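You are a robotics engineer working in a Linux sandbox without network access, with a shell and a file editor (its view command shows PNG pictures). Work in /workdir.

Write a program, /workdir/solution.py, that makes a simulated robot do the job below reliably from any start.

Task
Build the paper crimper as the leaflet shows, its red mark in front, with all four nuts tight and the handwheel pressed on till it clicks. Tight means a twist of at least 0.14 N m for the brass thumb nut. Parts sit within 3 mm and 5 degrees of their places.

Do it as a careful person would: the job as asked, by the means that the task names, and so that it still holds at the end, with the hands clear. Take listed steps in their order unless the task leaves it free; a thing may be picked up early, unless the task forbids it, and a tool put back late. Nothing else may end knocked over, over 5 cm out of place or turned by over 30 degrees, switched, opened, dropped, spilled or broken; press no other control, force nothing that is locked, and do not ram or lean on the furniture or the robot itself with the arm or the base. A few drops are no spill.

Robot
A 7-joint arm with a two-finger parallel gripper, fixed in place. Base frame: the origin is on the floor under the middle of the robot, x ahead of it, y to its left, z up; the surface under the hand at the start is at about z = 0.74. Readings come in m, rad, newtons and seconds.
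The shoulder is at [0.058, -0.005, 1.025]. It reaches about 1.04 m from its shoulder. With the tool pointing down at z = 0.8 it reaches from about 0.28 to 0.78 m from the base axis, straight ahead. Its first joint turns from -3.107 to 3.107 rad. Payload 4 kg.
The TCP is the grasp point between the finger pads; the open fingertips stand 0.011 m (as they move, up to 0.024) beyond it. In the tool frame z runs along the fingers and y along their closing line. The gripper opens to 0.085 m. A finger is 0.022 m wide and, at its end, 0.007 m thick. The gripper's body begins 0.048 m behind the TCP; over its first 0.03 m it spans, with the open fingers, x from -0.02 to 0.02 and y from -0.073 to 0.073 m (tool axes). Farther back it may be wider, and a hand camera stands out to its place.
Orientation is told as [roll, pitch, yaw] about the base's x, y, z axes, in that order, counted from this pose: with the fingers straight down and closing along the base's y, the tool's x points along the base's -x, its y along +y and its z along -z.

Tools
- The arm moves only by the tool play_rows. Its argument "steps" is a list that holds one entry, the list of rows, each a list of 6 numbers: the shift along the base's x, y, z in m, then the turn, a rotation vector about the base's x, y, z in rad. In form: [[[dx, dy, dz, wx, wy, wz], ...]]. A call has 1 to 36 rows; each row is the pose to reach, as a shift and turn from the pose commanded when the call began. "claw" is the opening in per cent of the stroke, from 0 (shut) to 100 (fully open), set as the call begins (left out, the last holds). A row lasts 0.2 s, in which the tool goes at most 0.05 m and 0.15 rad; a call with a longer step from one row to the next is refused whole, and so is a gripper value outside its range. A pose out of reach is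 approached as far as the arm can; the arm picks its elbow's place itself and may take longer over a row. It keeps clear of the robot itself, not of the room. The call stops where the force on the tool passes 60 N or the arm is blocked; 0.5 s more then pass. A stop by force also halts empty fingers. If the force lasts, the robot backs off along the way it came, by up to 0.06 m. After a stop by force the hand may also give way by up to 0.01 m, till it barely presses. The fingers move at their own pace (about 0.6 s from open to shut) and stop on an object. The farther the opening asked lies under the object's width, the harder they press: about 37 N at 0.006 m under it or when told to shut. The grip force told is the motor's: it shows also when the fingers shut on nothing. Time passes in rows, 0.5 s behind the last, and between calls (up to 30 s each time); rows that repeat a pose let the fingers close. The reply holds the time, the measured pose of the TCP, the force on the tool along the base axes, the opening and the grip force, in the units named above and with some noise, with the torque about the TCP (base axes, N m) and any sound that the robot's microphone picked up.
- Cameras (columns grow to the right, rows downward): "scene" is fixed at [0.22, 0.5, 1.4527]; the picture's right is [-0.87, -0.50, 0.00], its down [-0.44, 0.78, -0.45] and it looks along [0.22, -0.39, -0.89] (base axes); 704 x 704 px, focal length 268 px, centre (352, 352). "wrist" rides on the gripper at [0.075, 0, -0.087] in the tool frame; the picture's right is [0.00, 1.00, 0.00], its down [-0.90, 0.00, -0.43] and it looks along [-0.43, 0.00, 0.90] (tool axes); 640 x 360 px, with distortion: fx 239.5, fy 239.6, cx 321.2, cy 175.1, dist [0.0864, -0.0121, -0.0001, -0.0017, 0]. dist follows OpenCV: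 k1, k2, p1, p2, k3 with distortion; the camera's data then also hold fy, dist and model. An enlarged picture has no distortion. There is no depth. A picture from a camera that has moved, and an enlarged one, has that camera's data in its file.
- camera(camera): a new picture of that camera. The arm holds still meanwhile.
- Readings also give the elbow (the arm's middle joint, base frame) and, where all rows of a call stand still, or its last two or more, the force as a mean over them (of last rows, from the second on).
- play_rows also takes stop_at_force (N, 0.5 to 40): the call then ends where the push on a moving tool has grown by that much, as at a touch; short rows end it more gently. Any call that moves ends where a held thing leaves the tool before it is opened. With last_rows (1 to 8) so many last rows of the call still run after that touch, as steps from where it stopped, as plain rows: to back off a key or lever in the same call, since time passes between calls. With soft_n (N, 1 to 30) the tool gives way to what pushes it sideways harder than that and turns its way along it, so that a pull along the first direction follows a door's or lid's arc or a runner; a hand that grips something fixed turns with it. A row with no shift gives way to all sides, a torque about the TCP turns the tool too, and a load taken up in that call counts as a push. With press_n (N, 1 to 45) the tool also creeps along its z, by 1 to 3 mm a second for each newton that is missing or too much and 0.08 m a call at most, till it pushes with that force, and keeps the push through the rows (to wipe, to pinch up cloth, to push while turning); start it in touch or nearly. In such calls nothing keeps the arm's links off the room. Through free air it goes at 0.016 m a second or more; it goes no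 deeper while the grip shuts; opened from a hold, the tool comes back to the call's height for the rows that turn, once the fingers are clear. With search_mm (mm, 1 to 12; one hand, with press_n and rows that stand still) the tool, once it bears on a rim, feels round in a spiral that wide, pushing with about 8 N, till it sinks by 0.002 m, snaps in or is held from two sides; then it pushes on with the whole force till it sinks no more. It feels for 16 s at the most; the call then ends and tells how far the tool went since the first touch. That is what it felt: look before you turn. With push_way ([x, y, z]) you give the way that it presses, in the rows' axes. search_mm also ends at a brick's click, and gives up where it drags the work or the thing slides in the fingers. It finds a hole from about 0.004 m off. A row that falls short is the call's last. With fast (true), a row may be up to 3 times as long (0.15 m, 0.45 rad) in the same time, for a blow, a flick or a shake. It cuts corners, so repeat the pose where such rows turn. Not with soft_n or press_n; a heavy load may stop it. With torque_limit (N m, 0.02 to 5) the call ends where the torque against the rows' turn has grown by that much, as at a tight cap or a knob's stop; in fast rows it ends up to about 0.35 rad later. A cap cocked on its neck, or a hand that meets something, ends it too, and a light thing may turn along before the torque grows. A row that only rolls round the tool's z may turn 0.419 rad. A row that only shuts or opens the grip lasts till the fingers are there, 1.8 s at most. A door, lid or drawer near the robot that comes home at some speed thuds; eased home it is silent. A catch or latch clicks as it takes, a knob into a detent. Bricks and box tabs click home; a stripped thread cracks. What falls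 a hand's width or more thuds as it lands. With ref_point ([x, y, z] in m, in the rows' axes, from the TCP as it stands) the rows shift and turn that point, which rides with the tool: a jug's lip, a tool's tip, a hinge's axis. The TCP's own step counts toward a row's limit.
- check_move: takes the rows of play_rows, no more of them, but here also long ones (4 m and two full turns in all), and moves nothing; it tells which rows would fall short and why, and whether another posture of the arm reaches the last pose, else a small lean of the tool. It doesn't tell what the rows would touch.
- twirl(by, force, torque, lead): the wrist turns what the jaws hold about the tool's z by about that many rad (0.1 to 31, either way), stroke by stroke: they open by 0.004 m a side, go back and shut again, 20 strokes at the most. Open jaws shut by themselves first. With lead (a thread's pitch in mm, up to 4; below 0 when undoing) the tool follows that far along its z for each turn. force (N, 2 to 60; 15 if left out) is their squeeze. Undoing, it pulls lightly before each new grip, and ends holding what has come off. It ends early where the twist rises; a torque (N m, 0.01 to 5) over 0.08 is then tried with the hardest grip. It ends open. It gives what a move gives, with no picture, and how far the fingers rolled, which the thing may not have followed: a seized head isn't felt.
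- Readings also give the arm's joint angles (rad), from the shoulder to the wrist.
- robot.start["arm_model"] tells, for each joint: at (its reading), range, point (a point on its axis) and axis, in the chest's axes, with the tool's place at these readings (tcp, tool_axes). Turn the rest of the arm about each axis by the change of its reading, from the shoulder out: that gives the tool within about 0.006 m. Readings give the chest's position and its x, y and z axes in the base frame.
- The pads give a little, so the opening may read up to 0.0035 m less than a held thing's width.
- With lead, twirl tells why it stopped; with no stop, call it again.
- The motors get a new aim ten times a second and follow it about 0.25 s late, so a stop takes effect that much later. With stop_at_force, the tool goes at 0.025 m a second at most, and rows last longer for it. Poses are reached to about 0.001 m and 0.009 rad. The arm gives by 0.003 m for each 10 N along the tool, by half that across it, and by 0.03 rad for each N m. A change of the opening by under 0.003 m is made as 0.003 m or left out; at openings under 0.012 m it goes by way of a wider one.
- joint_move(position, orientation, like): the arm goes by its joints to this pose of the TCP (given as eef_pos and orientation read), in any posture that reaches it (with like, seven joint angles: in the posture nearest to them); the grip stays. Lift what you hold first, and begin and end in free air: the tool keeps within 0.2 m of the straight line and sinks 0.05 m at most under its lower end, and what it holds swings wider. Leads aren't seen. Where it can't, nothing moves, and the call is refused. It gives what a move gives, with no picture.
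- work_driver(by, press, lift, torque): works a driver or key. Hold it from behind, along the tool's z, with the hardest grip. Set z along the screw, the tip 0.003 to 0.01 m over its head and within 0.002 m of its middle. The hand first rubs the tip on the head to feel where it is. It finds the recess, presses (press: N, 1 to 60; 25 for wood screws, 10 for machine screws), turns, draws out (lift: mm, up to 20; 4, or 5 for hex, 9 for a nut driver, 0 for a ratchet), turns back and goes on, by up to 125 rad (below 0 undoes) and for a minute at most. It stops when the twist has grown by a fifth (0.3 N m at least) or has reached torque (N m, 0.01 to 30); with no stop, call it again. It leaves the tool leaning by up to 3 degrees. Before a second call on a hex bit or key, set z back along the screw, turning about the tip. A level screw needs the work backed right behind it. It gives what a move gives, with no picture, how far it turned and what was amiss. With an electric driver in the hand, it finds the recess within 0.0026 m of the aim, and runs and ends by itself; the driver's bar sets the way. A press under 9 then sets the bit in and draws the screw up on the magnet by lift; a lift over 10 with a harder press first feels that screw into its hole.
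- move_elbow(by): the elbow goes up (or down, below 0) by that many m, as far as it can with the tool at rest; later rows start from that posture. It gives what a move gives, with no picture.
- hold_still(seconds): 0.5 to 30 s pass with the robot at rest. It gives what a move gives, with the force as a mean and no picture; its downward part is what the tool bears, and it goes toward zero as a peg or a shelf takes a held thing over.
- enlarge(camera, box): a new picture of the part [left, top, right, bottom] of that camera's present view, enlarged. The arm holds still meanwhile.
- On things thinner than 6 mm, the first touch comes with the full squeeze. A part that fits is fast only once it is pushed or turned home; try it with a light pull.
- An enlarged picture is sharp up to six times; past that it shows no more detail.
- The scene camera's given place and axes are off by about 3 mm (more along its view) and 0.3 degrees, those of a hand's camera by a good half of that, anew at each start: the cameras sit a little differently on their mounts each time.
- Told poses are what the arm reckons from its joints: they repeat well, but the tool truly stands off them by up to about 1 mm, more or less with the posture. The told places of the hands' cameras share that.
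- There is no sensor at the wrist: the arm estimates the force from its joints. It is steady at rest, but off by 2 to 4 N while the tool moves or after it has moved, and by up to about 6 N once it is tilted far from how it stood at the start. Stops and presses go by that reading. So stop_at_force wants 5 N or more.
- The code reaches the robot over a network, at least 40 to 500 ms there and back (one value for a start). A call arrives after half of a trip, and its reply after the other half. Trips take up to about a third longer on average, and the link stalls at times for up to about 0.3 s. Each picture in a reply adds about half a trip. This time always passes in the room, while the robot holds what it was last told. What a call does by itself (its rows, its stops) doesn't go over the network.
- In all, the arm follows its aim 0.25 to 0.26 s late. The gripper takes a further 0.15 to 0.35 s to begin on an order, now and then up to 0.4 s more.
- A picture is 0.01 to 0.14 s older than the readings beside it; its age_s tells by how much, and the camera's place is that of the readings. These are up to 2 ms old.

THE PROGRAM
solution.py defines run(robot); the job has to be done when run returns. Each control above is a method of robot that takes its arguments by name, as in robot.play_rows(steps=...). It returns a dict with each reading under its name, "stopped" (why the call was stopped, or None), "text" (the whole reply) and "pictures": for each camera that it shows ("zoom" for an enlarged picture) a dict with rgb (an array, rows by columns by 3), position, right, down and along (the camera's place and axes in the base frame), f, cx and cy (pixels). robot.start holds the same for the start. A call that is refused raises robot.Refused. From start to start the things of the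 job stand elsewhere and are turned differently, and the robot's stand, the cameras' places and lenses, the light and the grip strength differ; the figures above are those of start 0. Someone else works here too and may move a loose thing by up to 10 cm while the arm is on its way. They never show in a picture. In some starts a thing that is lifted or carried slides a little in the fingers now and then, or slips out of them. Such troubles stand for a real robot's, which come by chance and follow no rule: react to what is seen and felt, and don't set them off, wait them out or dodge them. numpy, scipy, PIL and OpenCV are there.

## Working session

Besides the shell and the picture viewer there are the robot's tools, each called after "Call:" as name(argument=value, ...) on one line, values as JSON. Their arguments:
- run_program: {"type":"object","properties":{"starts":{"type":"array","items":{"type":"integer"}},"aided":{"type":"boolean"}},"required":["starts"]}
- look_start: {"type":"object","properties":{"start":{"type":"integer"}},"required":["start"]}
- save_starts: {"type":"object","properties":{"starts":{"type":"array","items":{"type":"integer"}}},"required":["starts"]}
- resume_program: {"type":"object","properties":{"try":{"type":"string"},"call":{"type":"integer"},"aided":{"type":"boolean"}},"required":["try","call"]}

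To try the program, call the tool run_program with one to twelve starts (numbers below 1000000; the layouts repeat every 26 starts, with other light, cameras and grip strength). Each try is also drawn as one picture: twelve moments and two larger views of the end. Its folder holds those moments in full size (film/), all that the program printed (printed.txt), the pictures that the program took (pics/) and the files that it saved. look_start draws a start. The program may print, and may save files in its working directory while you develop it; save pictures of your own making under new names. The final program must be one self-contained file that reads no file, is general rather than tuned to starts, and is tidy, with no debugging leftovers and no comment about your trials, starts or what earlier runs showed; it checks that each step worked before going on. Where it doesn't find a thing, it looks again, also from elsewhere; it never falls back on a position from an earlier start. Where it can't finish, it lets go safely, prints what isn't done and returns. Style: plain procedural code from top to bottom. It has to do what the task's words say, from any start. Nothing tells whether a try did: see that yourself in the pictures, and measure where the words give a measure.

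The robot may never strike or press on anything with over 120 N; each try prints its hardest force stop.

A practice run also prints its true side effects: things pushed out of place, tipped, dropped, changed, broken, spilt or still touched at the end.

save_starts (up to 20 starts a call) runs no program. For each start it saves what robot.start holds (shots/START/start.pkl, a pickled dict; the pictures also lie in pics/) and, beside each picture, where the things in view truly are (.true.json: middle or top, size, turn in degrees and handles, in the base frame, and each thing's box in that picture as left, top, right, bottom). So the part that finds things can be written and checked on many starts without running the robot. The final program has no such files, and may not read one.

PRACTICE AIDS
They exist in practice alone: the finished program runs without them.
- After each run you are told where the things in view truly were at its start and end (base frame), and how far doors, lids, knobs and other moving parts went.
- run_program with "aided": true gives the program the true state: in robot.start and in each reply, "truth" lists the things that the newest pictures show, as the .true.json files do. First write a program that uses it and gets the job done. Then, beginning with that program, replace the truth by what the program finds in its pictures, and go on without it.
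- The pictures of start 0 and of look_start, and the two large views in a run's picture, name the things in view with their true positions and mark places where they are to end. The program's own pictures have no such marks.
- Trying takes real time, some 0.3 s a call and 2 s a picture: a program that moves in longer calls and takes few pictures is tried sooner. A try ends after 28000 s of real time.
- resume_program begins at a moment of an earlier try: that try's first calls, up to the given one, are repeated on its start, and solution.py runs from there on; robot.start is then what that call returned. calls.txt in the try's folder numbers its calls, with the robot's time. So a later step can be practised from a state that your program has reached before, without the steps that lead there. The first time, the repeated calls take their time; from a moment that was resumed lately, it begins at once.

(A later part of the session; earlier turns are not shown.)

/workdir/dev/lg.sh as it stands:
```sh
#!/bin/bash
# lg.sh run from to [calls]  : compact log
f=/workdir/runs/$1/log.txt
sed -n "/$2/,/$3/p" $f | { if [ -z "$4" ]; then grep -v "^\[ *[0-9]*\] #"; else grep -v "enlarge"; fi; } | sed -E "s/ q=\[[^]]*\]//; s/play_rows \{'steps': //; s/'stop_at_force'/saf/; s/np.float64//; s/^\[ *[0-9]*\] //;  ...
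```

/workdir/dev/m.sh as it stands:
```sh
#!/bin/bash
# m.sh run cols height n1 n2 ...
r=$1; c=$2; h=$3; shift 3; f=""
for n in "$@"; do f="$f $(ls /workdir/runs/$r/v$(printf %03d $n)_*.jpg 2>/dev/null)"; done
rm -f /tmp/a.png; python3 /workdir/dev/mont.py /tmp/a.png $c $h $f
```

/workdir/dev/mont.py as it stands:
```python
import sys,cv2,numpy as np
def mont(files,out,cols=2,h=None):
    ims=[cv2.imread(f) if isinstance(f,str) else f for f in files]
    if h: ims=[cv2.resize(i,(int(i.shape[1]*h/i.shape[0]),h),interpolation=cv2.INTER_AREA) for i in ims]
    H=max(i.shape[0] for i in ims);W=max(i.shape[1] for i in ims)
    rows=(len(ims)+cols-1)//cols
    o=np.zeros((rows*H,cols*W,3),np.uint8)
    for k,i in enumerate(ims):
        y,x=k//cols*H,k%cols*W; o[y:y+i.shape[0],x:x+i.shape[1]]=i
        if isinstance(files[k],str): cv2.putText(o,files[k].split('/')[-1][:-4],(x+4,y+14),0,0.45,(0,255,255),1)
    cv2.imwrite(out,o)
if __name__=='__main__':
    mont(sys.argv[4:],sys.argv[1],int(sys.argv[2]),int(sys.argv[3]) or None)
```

```bash
cd /workdir; W=420 dev/lg.sh 012_start0 "twirl" "XXXX" 1 | grep -vE "^(eef_pos|orientation|joint|elbow|chest|gripper|clock|ft_force|grasp_f|seat)";  dev/m.sh 012_start0 3 358 1 2 3 4 5 6 7 8 9
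```

```text
#277 twirl {'by': 31, 'lead': 1, 'force': 15, 'torque': 0.2} -> t=624.9 p=[585.4 313.3 861.4] o=[0.2 -0.4 33.1] F=[-0.6, -0.1, -0.1] M=[0.08, -0.08, 0.01] w=32.0 g=0.0 ['mean force: [-0.7, -0.16, -0.12]', 'fingers rolled: 15.53', 'strokes: 6']
mean force: [-0.7, -0.16, -0.12]
moment: [0.08, -0.08, 0.01]
fingers rolled: 15.53
strokes: 6
#278 '6 rows to [-0.1 -0.2 28. 0. -0. -0. ]', saf: 15} -> t=626.7 p=[585. 313. 889.8] o=[0.2 -0.5 33.1] F=[-1.6, 0.1, 1.3] M=[0.03, -0.28, -0.24] w=32.0 g=0.0 
#279 '1 rows to [0. 0. 15. 0. -0. -0.]'} -> t=627.5 p=[585. 311.9 904.7] o=[0.2 -0.5 33.1] F=[-1.1, 0.4, -0.2] M=[0.04, -0.1, -0.2] w=32.0 g=0.2 
v001 check [585.16 313.5 840.1 ] rpy [-0. -0.2 145.6] 0.84 0.83 off [0.34 -0.17 0.85 0.13 0.15 0.09]
CHECKPOINT 11 call 280
#281 '25 rows to [-57.1 -198.9 -17.3 -13.5 -5.9 158.5]', 'claw': 100.0} -> t=634.1 p=[528. 113.3 887.7] o=[0.5 10. -167.9] F=[-0.8, 0.2, -0.5] M=[0.06, 0.11, -0.09] w=85.1 g=0.0 ['mean force: [-0.91, 0.12, -0.36]']
v002 look [561.82 120.66 772.42] rpy [-180. 90. 135.1] 0.63 moved [0.09 -0.18 0. ]
plan {'width': 50, 'cost': (5.26), 'gap': 14, 'release': 8, 'direct': True}
#283 '13 rows to [34.1 7.4 -50. 3.4 9.9 -56.8]', 'claw': 75.29} -> t=639.1 p=[561.9 121.1 837.6] o=[-0.2 0.1 135.2] F=[-0.9, 0.8, 0.7] M=[-0.04, -0.11, -0.02] w=64.3 g=0.0 
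v003 look [561.06 121.58 772.42] rpy [180. 90. 135.1] 0.47 moved [-0.76 0.91 -0. ]
#285 '4 rows to [-0.2 0.2 -16.2 -0. 0.3 -0.1]', saf: 10} -> t=641.8 p=[561.8 121.3 820.9] o=[0.1 -0.4 135.2] F=[0.2, -0.2, 0.4] M=[0.02, -0.07, -0.14] w=64.3 g=0.1 
#286 '8 rows to [-0.7 0.3 -31.4 -0.2 -0.4 -0.2]', saf: 10} -> t=643.9 p=[561.2 121.5 789.1] o=[-0.1 0.1 134.7] F=[-0.9, -0.8, 1.0] M=[0.1, -0.13, 0.06] w=64.3 g=0.2 
#287 '2 rows to [-0.1 0.1 -3.6 0. 0.2 0.3]', saf: 10} -> t=644.9 p=[561.4 121.6 785.9] o=[-0.1 0.1 135.1] F=[-0.5, -0.7, 0.7] M=[0.13, -0.06, 0.11] w=64.3 g=0.1 
#288 '1 rows to [0. 0. 0. 0. 0. 0.]', 'claw': 49.41} -> t=646.6 p=[561.4 121.6 785.9] o=[-0.1 0.1 135.1] F=[-0.4, -0.6, 0.7] M=[0.09, -0.03, 0.12] w=48.3 g=35.8 ['mean force: [-0.49, -0.64, 0.68]']
#289 '4 rows to [0. 0. 15. -0. 0. 0.]', saf: 20} -> t=648.0 p=[561. 121.4 801. ] o=[-0.1 0.1 135.2] F=[-1.0, 0.4, 0.2] M=[0.0, -0.16, -0.19] w=48.3 g=35.3 
#290 '31 rows to [-87. 312.1 99.2 0. 0. -169.7]'} -> t=654.8 p=[474. 433.5 900.1] o=[0. 0.1 -34.7] F=[-0.3, -0.5, 0.0] M=[-0.01, -0.03, -0.09] w=48.3 g=35.9 ['mean force: [-0.27, -0.51, 0.01]']
v004 base [510.27 336.03 761.78] rpy [-0. 0. 145.4] 0.62 change [0.86 -0.31 0.04 0. -0. -0.14]
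v005 anchor [510.65 336.28 820.28] rpy [-99.5 90. 45.8] 0.45 change [0.38 0.25 -0. -0. -0. -0.13]
#293 '6 rows to [-69.5 -23.6 -0.3 -0.1 0. 0.2]'} -> t=657.1 p=[404.3 410.2 899.4] o=[-0.1 0.2 -34.3] F=[-0.9, -1.1, -0.1] M=[0.31, -0.07, -0.15] w=48.3 g=35.9 ['mean force: [-1.46, -1.32, -0.27]']
v006 grip [404.5 410.28 886.18] rpy [177. 89.9 -37.4] 0.55 #0 change [0.43 0.05 0.12 0. -0.18 -0. ]
#295 '14 rows to [0.1 -0.5 -65.9 0.1 0.1 -0.3]', saf: 10} -> t=660.8 p=[403.9 409.4 833.5] o=[-0.1 0.1 -34.8] F=[-1.6, 0.0, 0.3] M=[0.1, -0.27, 0.16] w=48.3 g=35.4 
v007 grip [403.89 409.49 820.21] rpy [179.2 89.9 -35.6] 0.59 #0 change [-0.01 0. 0.03 -0. 0.03 0. ]
#297 '3 rows to [4.9 -2.6 0.1 0.1 0.1 0.2]', saf: 8} -> t=662.4 p=[410. 407. 834.5] o=[-0.1 0.1 -34.3] F=[-1.4, -0.2, 0.0] M=[-0.14, -0.11, -0.05] w=48.3 g=35.6 
#298 '2 rows to [1.8 -2.2 -0.6 0.1 0.1 -0.3]', saf: 8} -> t=663.4 p=[411.1 404.7 834.2] o=[0.2 0.6 -34.8] F=[-0.9, -0.2, 0.1] M=[-0.14, -0.1, -0.13] w=48.3 g=35.4 
lined up [16.1 0.38 0.3 ]
CHECKPOINT wheel call 298
#299 '11 rows to [5.2 -3. -0.3 -0.5 -0.1 0.2]', saf: 8} -> t=666.2 p=[416.6 402.3 833. ] o=[-0.1 0.1 -34.9] F=[-0.7, -0.2, 0.3] M=[-0.03, -0.1, -0.06] w=48.3 g=35.8 
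left 10.10 True [0.46 0.56 0.3 ]
#300 '8 rows to [3. -2.9 0.9 0.1 0.1 0.3]', saf: 8} -> t=668.4 p=[419.2 398.9 833.6] o=[-0.4 0.3 -34.5] F=[0.3, -0.3, -0.2] M=[0.03, 0.27, -0.08] w=48.3 g=35.8 
left 6.07 True [-0.42 0.08 -0.2 ]
#301 '6 rows to [2.9 -1.2 0.3 0.2 -0.2 -0.1]', saf: 10} -> t=670.1 p=[422.3 397.9 833.9] o=[-0.4 0.2 -34.5] F=[0.7, -0.2, -1.0] M=[0.01, 0.22, -0.06] w=48.3 g=35.6 
left 2.93 True [-0.69 -0.23 -1. ]
#302 '4 rows to [1.4 -1.4 0. 0.3 -0.1 -0.1]', saf: 12} -> t=671.5 p=[423.4 396.7 834.2] o=[0.1 0. -34.5] F=[0.1, -0.1, -1.0] M=[0.05, 0.17, -0.04] w=48.3 g=35.5 
left 1.29 True [-0.14 0.03 -1. ]
#303 '4 rows to [2. -1.3 -0.3 -0. 0.3 -0.1]', saf: 14} -> t=672.9 p=[424.9 395.1 833.5] o=[-0.2 0.8 -34.5] F=[-1.7, 0.6, -0.4] M=[0.06, 0.04, 0.02] w=48.3 g=35.8 
left -0.65 True [1.74 0.47 -0.4 ]
#304 '4 rows to [2.1 -0.8 0.4 -0.2 -0.5 -0.1]', saf: 16} -> t=674.3 p=[425.9 395.2 833.9] o=[0. 0.4 -34.9] F=[-3.8, 1.3, -0.8] M=[0.19, 0.23, 0.0] w=48.3 g=34.9 ['heard: snap']
left -1.51 True [3.87 1.09 -0.8 ]
#305 '6 rows to [2.8 -2.1 0. -0.2 -0.1 0.3]', saf: 20} -> t=676.0 p=[425.7 394.7 833.5] o=[0.1 0.3 -34.6] F=[-8.2, 2.7, -1.0] M=[0.26, 0.2, -0.18] w=48.3 g=35.7 
left -1.66 True [8.28 2.44 -1. ]
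#306 '9 rows to [4.6 -2.7 0.4 -0.2 0.1 -0. ]', saf: 25} -> t=678.5 p=[426.3 395.2 833.8] o=[-0.3 0.6 -34.7] F=[-13.6, 5.3, -0.7] M=[0.06, 0.1, -0.25] w=48.3 g=35.7 
left -1.79 True [14.2 3.36 -0.7 ]
v008 wheel [426.06 395.15 820.04] rpy [32.4 89.6 177.7]'), ('base', '[510.27 336.03 761.78] rpy [-0. 0. 145.4] 
```

View /tmp/a.png

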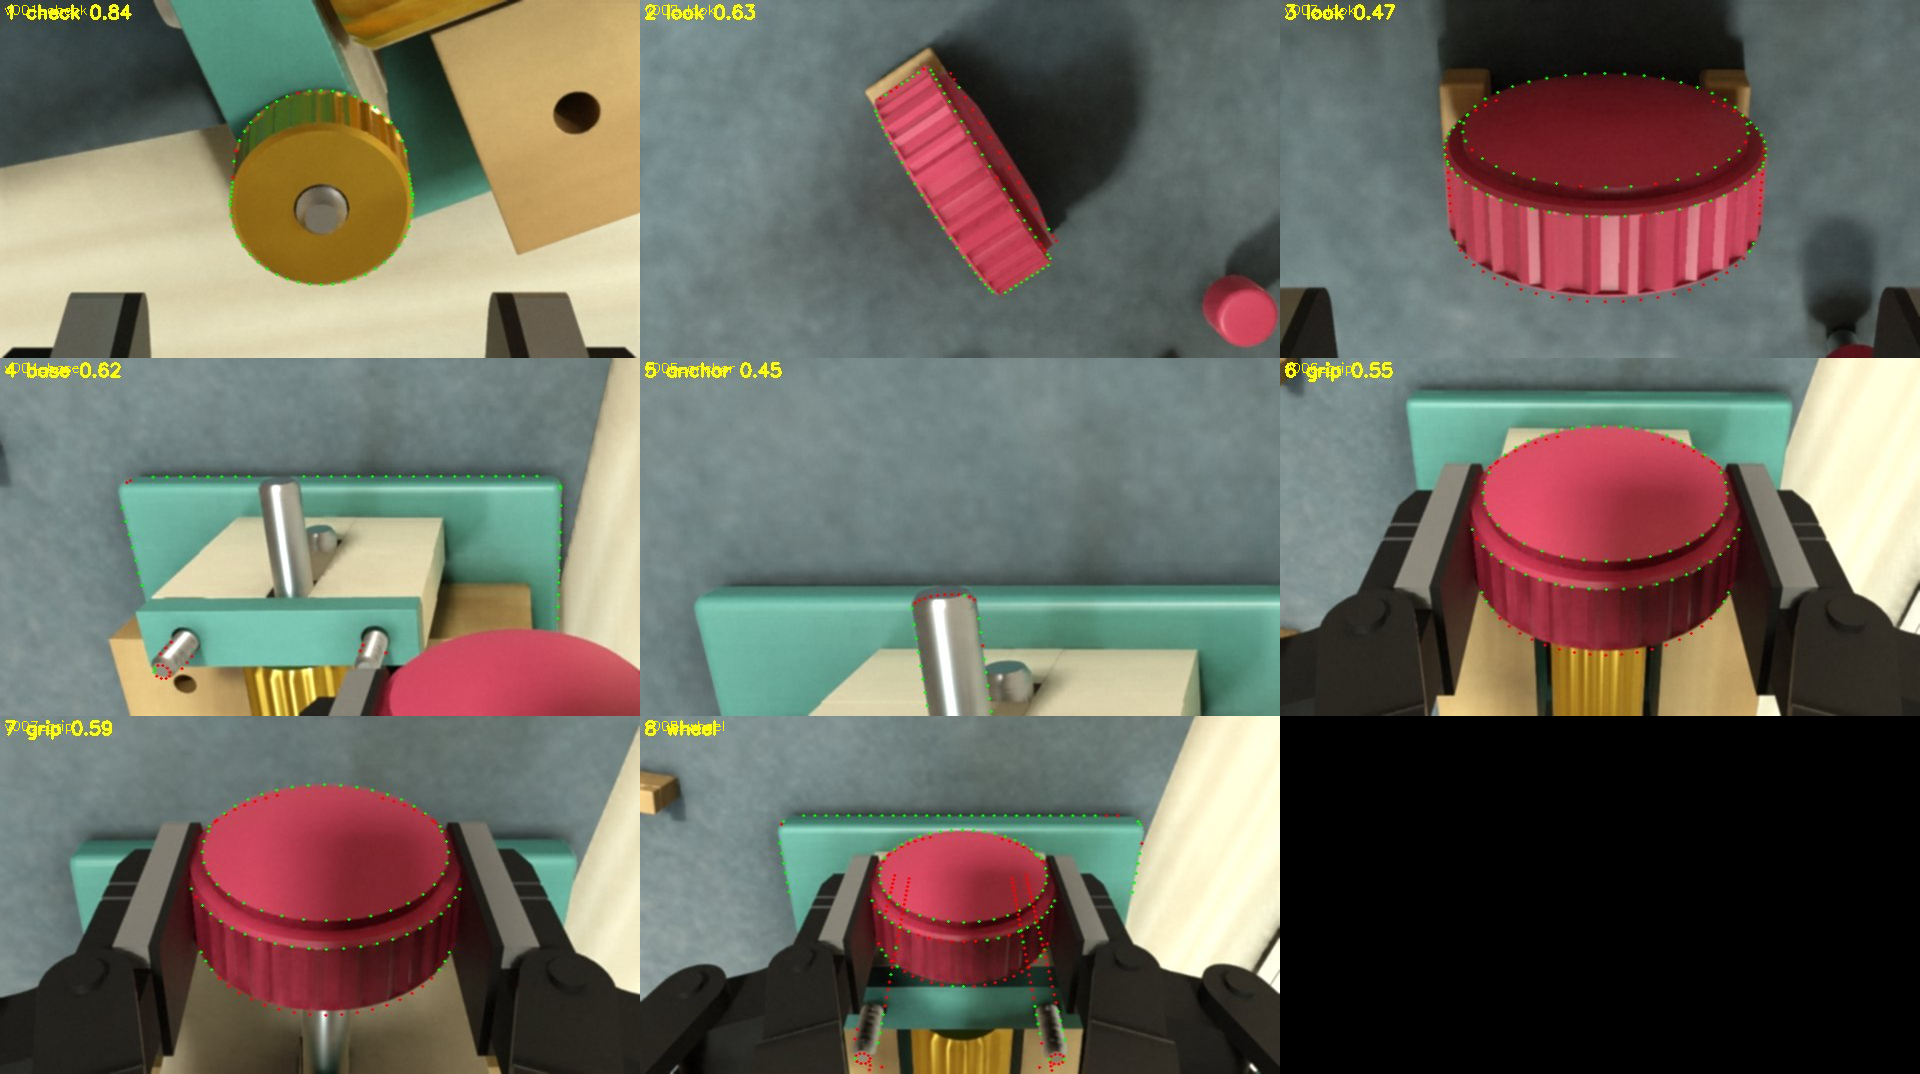

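```bash
cd /workdir && ls && ls dev src 2>/dev/null; wc -l src/* dev/*.py; cat dev/build.py
```

```text
dev
pics
runs
shots
solution.py
src
start0
dev:
blob.py
build.py
dv.py
e1.py
e2.py
e3.py
e4.py
e5.py
e6.py
e7.py
e8.py
ed.py
geo.py
lg.sh
lib0.py
m.sh
measure.py
measure2.py
measure3.py
mont.py
show.py
spy.py
vis0.py

src:
a_geo.py
b_kit.py
c_vision.py
d_arm.py
e_look.py
f_plan.py
g_pick.py
h_put.py
i_run.py
   196 src/a_geo.py
   121 src/b_kit.py
   225 src/c_vision.py
   154 src/d_arm.py
   278 src/e_look.py
   172 src/f_plan.py
   131 src/g_pick.py
   107 src/h_put.py
    13 src/i_run.py
     2 dev/blob.py
     6 dev/build.py
    31 dev/dv.py
    17 dev/e1.py
    42 dev/e2.py
    28 dev/e3.py
    24 dev/e4.py
    13 dev/e5.py
     7 dev/e6.py
    23 dev/e7.py
    25 dev/e8.py
    11 dev/ed.py
   155 dev/geo.py
    62 dev/lib0.py
    60 dev/measure.py
    42 dev/measure2.py
    24 dev/measure3.py
    13 dev/mont.py
    25 dev/show.py
    33 dev/spy.py
    50 dev/vis0.py
  2090 total
import sys,glob
s=''.join(open(f).read() for f in sorted(glob.glob('/workdir/src/*.py')))
if len(sys.argv)==1: s=''.join(l for l in s.splitlines(True) if not l.rstrip().endswith('# DEV'))
for f in sys.argv[1:]: s+=open('/workdir/dev/'+f).read() if f.endswith('.py') else f+'\n'
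compile(s,'solution.py','exec')
open('/workdir/solution.py','w').write(s); print(len(s.split('\n')),'lines')
```

```bash
cd /workdir && cat src/a_geo.py src/b_kit.py
```

```text
"""Builds the paper crimper in the order of its leaflet.

Things are found by fitting their edges to pictures. Each part is looked at from close by, picked
up, measured in the hand together with the base, put on, and checked in a further picture.
Lengths are in mm and angles in degrees unless said otherwise; poses are 4 x 4 matrices.
"""
import functools
import itertools

import cv2
import numpy as np
from scipy.ndimage import maximum_filter
from scipy.spatial import ConvexHull
from scipy.spatial.transform import Rotation

X, Y, Z = np.eye(3)
SAME = np.eye(4)


# ---------------------------------------------------------------- poses

def unit(v):
    return v / np.maximum(np.linalg.norm(v, axis=-1, keepdims=True), 1e-12)


def shift(*p):
    pose = np.eye(4)
    pose[:3, 3] = np.ravel(p)
    return pose


def turn(axis, angle):
    pose = np.eye(4)
    pose[:3, :3] = Rotation.from_rotvec(np.asarray(axis, float) * angle, degrees=True).as_matrix()
    return pose


def apply(pose, points):
    return np.asarray(points, float) @ pose[:3, :3].T + pose[:3, 3]


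def inverse(pose):
    back = np.eye(4)
    back[:3, :3] = pose[:3, :3].T
    back[:3, 3] = -pose[:3, 3] @ pose[:3, :3]
    return back


def nudged(pose, step):
    """The pose shifted by step[:3] and turned about its own origin by step[3:] (rad)."""
    new = pose.copy()
    new[:3, :3] = Rotation.from_rotvec(step[3:]).as_matrix() @ pose[:3, :3]
    new[:3, 3] += step[:3]
    return new


def step_between(start, end):
    spin = Rotation.from_matrix(end[:3, :3] @ start[:3, :3].T).as_rotvec()
    return np.r_[end[:3, 3] - start[:3, 3], spin]


def angle_between(a, b):
    return np.degrees(np.arccos(np.clip(unit(a) @ unit(b), -1, 1)))


def heading(v):
    return np.degrees(np.arctan2(v[1], v[0]))


def wrap(angle, period=360):
    return (angle + period / 2) % period - period / 2


# ---------------------------------------------------------------- shapes
# An edge is a table of samples: point, tangent, the normals of the two faces, rounding radius.
# A solid is a convex body, given by its corners and by its planes (normal, offset).

def edge_rows(points, tangents, first, second, radius):
    columns = [np.broadcast_to(np.asarray(c, float), points.shape) for c in (points, tangents, first, second)]
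    return np.c_[np.hstack(columns), np.full(len(points), radius)]


def line(a, b, first=(0, 0, 0), second=(0, 0, 0), radius=0.0, spacing=2.5):
    a, b = np.asarray(a, float), np.asarray(b, float)
    count = max(2, int(round(np.linalg.norm(b - a) / spacing)))
    along = (np.arange(count)[:, None] + 1) / (count + 1)
    return edge_rows(a + along * (b - a), unit(b - a), first, second, radius)


def spokes(axis, count):
    u = unit(np.cross(axis, X if abs(axis[0]) < 0.9 else Y))
    angles = np.arange(count)[:, None] * 2 * np.pi / count
    return np.cos(angles) * u + np.sin(angles) * np.cross(axis, u)


def ring(centre, normal, size, count=20, rim=False, radius=0.0):
    """A circle on a face: the mouth of a hole or, as a rim, the end of a cylinder."""
    out = spokes(normal, count)
    return edge_rows(np.asarray(centre) + (size - radius) * out - radius * normal, np.cross(normal, out),
                     normal, out if rim else normal, radius)


def box_edges(low, high, radius=0.0, spacing=2.5):
    ends = {-1: np.asarray(low, float) + radius, 1: np.asarray(high, float) - radius}
    edges = []
    for i in range(3):
        j, k = (i + 1) % 3, (i + 2) % 3
        for s in (-1, 1):
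            for t in (-1, 1):
                a, b = ends[-1].copy(), ends[1].copy()
                a[j] = b[j] = ends[s][j]
                a[k] = b[k] = ends[t][k]
                edges.append(line(a, b, s * np.eye(3)[j], t * np.eye(3)[k], radius, spacing))
    return np.vstack(edges)


def hull(corners):
    corners = np.asarray(corners, float)
    return corners, np.unique(ConvexHull(corners).equations.round(6), axis=0)


def box(low, high):
    return hull(list(itertools.product(*zip(low, high))))


def prism(half, profile):
    return hull([(x, y, z) for x in (-half, half) for y, z in profile])


def rod(radius, bottom, top, foot=(0, 0, 0)):
    return hull(np.vstack([foot + radius * spokes(Z, 16) + height * Z for height in (bottom, top)]))


def placed(solids, pose):
    moved = []
    for corners, planes in solids:
        normals = planes[:, :3] @ pose[:3, :3].T
        moved.append((apply(pose, corners), np.c_[normals, planes[:, 3] - normals @ pose[:3, 3]]))
    return moved


def corners_of(solids):
    return np.vstack([corners for corners, _ in solids])


def skin(solid, spacing):
    """Points all over a solid's surface."""
    corners, points = solid[0], []
    for triangle in corners[ConvexHull(corners).simplices]:
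        count = int(2 * np.ptp(triangle, axis=0).max() / spacing) + 1
        i, j = np.tril_indices(count + 1)
        points.append(np.c_[count - i, i - j, j] @ triangle / count)
    points = np.vstack(points)
    return np.vstack([corners, points[np.unique(np.round(points / spacing), axis=0, return_index=True)[1]]])


def distances(points, solids, limit=30.0):
    """How far each point is from the nearest solid, up to the limit; below 0 inside one."""
    nearest = np.full(len(points), limit)
    for corners, planes in solids:
        near = ((points > corners.min(axis=0) - limit) & (points < corners.max(axis=0) + limit)).all(axis=1)
        if near.any():
            nearest[near] = np.minimum(nearest[near], (points[near] @ planes[:, :3].T + planes[:, 3]).max(axis=1))
    return nearest


def hidden(points, eye, solids, grow):
    """Which points the solids, grown by that much, hide from the eye."""
    blocked = np.zeros(len(points), bool)
    for _, planes in solids:
        outside = points @ planes[:, :3].T + planes[:, 3] - grow
        rate = (eye - points) @ planes[:, :3].T
        rate = np.where(np.abs(rate) < 1e-9, 1e-9, rate)
        cut = -outside / rate
        enter = np.where(rate < 0, cut, 0).max(axis=1)
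        leave = np.where(rate > 0, cut, 1).min(axis=1)
        blocked |= np.maximum(enter, 0) < np.minimum(leave, 1)
    return blocked


def outline(shape, eye):
    """Points and tangents of the edges that an eye, given in the shape's frame, sees."""
    point, tangent, first, second, radius = np.hsplit(shape["edges"], [3, 6, 9, 12])
    sight = unit(eye - point)
    facing = np.maximum((first * sight).sum(1), (second * sight).sum(1)) > 0.08
    sharp = radius[:, 0] == 0
    points, tangents = [point[sharp & facing]], [tangent[sharp & facing]]
    for sign in (-1, 1):
        side = sign * unit(np.cross(tangent, sight))
        grazed = ~sharp & ((side * first).sum(1) >= 0) & ((side * second).sum(1) >= 0)
        points.append((point + radius * side)[grazed])
        tangents.append(tangent[grazed])
    points, tangents = np.vstack(points), np.vstack(tangents)
    seen = ~hidden(points, eye, shape["solids"], -0.7)
    seen &= np.abs((unit(eye - points) * tangents).sum(1)) < 0.97
    return points[seen], tangents[seen]


# ---------------------------------------------------------------- the kit
# A part's frame lies in its middle, with z along its holes or its axis. The base's frame lies in
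# the middle of the plate's top, with x to the right when the red mark is in front.

TABLE_HEIGHT = 740
MAT = np.array([700, 300, 8])
PLATE = np.array([190, 150, 14])
STUDS = [np.array([x, y, 0]) for x in (-75, 75) for y in (-24, 24)]
PINS = [np.array([x, y, 0]) for x in (-42, 42) for y in (-44, 44)]
STUD_TOP, PIN_TOP, SHAFT_END = 86, 11.5, 112

# Colours as log(red / green) and log(blue / green), each from its palest to its deepest.
TINTS = {"mat": ((-0.06, 0.01), (-0.16, 0.05)), "teal": ((-0.26, -0.04), (-0.65, -0.12)),
         "cream": ((0.03, -0.08), (0.09, -0.18)), "wood": ((0.14, -0.27), (0.27, -0.5)),
         "brass": ((0.05, -0.45), (0.35, -1.4)), "red": ((0.45, 0.12), (1.3, 0.33)),
         "steel": ((-0.02, 0.01), (0.03, -0.05))}


def bar_shape(half, holes=(), hole_size=0.0, spacing=2.5):
    half = np.array(half, float)
    mouths = [ring((x, 0, side * half[2]), side * Z, hole_size) for x in holes for side in (-1, 1)]
    return dict(edges=np.vstack([box_edges(-half, half, spacing=spacing)] + mouths), solids=[box(-half, half)])


def block_shape():
    edges = bar_shape((35, 8, 16), (-24, 24), 3.5)["edges"]
    edges = [edges[(np.abs(edges[:, 0]) > 6.5) | (edges[:, 2] < 15)]]
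    for s in (-1, 1):
        edges.append(line((5.5 * s, -8, 16), (5.5 * s, 8, 16), Z, -s * X))
        edges.append(line((-5.5, 8 * s, 5.5), (5.5, 8 * s, 5.5), Z, s * Y))
        edges += [line((5.5 * s, 8 * t, 16), (5.5 * s, 8 * t, 5.5), t * Y, -s * X) for t in (-1, 1)]
    solids = [box((-35, -8, -16), (35, 8, 5.5)), box((-35, -8, -16), (-5.5, 8, 16)), box((5.5, -8, -16), (35, 8, 16))]
    return dict(edges=np.vstack(edges), solids=solids)


def roller_shape(shaft_end):
    edges = [line(-62 * Z, 62 * Z, radius=16.2, spacing=4)]
    for s, end in ((-1, 88), (1, shaft_end)):
        edges += [ring(66 * s * Z, s * Z, 15.5, 48, rim=True, radius=1.5), ring(end * s * Z, s * Z, 5, 24, rim=True, radius=1),
                  line(67 * s * Z, (end - 1) * s * Z, radius=5)]
    return dict(edges=np.vstack(edges), solids=[rod(15.5, -66, 66), rod(5, -88, shaft_end)], core=15.5)


def nut_shape():
    edges = [line(-4.5 * Z, 4.5 * Z, radius=11, spacing=1.5)]
    for s in (-1, 1):
        edges += [ring(5.5 * s * Z, s * Z, 11, 48, rim=True, radius=1), ring(5.5 * s * Z, s * Z, 3.2, 24)]
    return dict(edges=np.vstack(edges), solids=[rod(10.8, -5.3, 5.3)])


def wheel_shape():
    edges = [ring(-7 * Z, -Z, 24.3, 60, rim=True), ring(-7 * Z, -Z, 5.25, 30), ring(7 * Z, Z, 24.9, 60, rim=True),
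             line(-7 * Z, 7 * Z, radius=24.9, spacing=1.5), ring(10 * Z, Z, 22, 40, rim=True)]
    return dict(edges=np.vstack(edges), solids=[rod(25, -7, 7), rod(22, 7, 10)])


def peg_shape():
    edges = [ring(7 * s * Z, s * Z, 7, 40, rim=True, radius=1.2) for s in (-1, 1)]
    edges += [line(-6 * Z, 6 * Z, radius=7, spacing=1.5), line(-18 * Z, -8 * Z, radius=3)]
    return dict(edges=np.vstack(edges), solids=[rod(6.9, -6.8, 6.8), rod(3, -19, -6.8)])


def base_shape():
    low, high = -PLATE * (0.5, 0.5, 1), PLATE * (0.5, 0.5, 0)
    mark = box_edges((-30, -73.5, -1), (30, -66.5, 0), spacing=3)
    edges = [box_edges(low, high, 3.3, 5), mark[mark[:, 2] == 0]]
    solids = [box(low + (1, 1, 0), high - (1, 1, 0.6))]
    for feet, top in ((STUDS, STUD_TOP - 0.3), (PINS, PIN_TOP)):
        for foot in feet:
            edges += [line(foot + 2 * Z, foot + (top - 2) * Z, radius=3, spacing=3), ring(foot + top * Z, Z, 1.85, 10)]
            solids.append(rod(3, 0, top - 0.5, foot))
    return dict(edges=np.vstack(edges), solids=solids)


def leaflet_shape():
    """The board that leans back behind the mat; its frame lies in the middle of its foot."""
    foot, top = np.array([0, 0, 3.0]), np.array([0, 150, 263.0])
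    face = unit(np.cross(X, top - foot))
    edges = [line(end - 210 * X, end + 210 * X, face, face, spacing=8) for end in (foot, top)]
    edges += [line(foot + x * X, top + x * X, face, face, spacing=8) for x in (-210, 210)]
    corners = [end + x * X for end in (foot, top, 150 * Y) for x in (-210, 210)]
    return dict(edges=np.vstack(edges), solids=[hull(corners)])


ON_SIDE, ON_END, OVERTURNED = turn(X, 90), turn(Y, 90), turn(X, 180)

# rests: the ways in which a thing can lie, each with the turn after which it then looks the same.
# pitch: the step in which pictures are searched for it. perch: how high a holder may keep it.
SHAPES = {
    "mat": dict(bar_shape(MAT / 2, spacing=12), tint="mat"),
    "base": dict(base_shape(), tint="teal"),
    "leaflet": leaflet_shape(),
    "gold roller": dict(roller_shape(SHAFT_END), tint="brass", round=True, pitch=3, perch=1.2, rests=[(ON_END, 360)]),
    "silver roller": dict(roller_shape(88), tint="steel", round=True, pitch=3, perch=1.2, rests=[(ON_END, 180)]),
    "feed table": dict(bar_shape((58, 20, 20.5), (-42, 42), 3.35), tint="wood", pitch=2.5,
                       rests=[(SAME, 180), (ON_SIDE, 180)]),
    "handwheel": dict(wheel_shape(), tint="red", round=True, pitch=2,
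                      rests=[(ON_END, 360), (SAME, 1), (OVERTURNED, 1)]),
    "bearing block": dict(block_shape(), tint="cream", pitch=1.6,
                          rests=[(SAME, 180), (ON_SIDE, 360), (OVERTURNED, 180)]),
    "bearing cap": dict(bar_shape((35, 8, 4), (-24, 24), 3.5), tint="teal", pitch=1.6,
                        rests=[(SAME, 180), (ON_SIDE, 180)]),
    "thumb nut": dict(nut_shape(), tint="brass", round=True, pitch=1, rests=[(SAME, 1), (ON_END, 180)]),
    "guide peg": dict(peg_shape(), tint="red", round=True, pitch=1.2, rests=[(SAME, 1), (ON_END, 360)]),
    "peg stand": dict(bar_shape((10, 10, 8), (0,), 3.4), tint="wood", pitch=1.2, rests=[(SAME, 90)]),
}
for lopsided in ("gold roller", "handwheel", "guide peg"):
    SHAPES[lopsided]["ends differ"] = True
KIT = {"gold roller": 1, "silver roller": 1, "feed table": 2, "handwheel": 1, "bearing block": 4, "bearing cap": 2,
       "thumb nut": 4, "guide peg": 2, "peg stand": 2}


def solids_of(kind, pose):
    return placed(SHAPES[kind]["solids"], pose)


def resting(kind, pose, height):
    """The pose raised or lowered till the thing's lowest point is at that height."""
    return shift((height - corners_of(solids_of(kind, pose))[:, 2].min()) * Z) @ pose
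```

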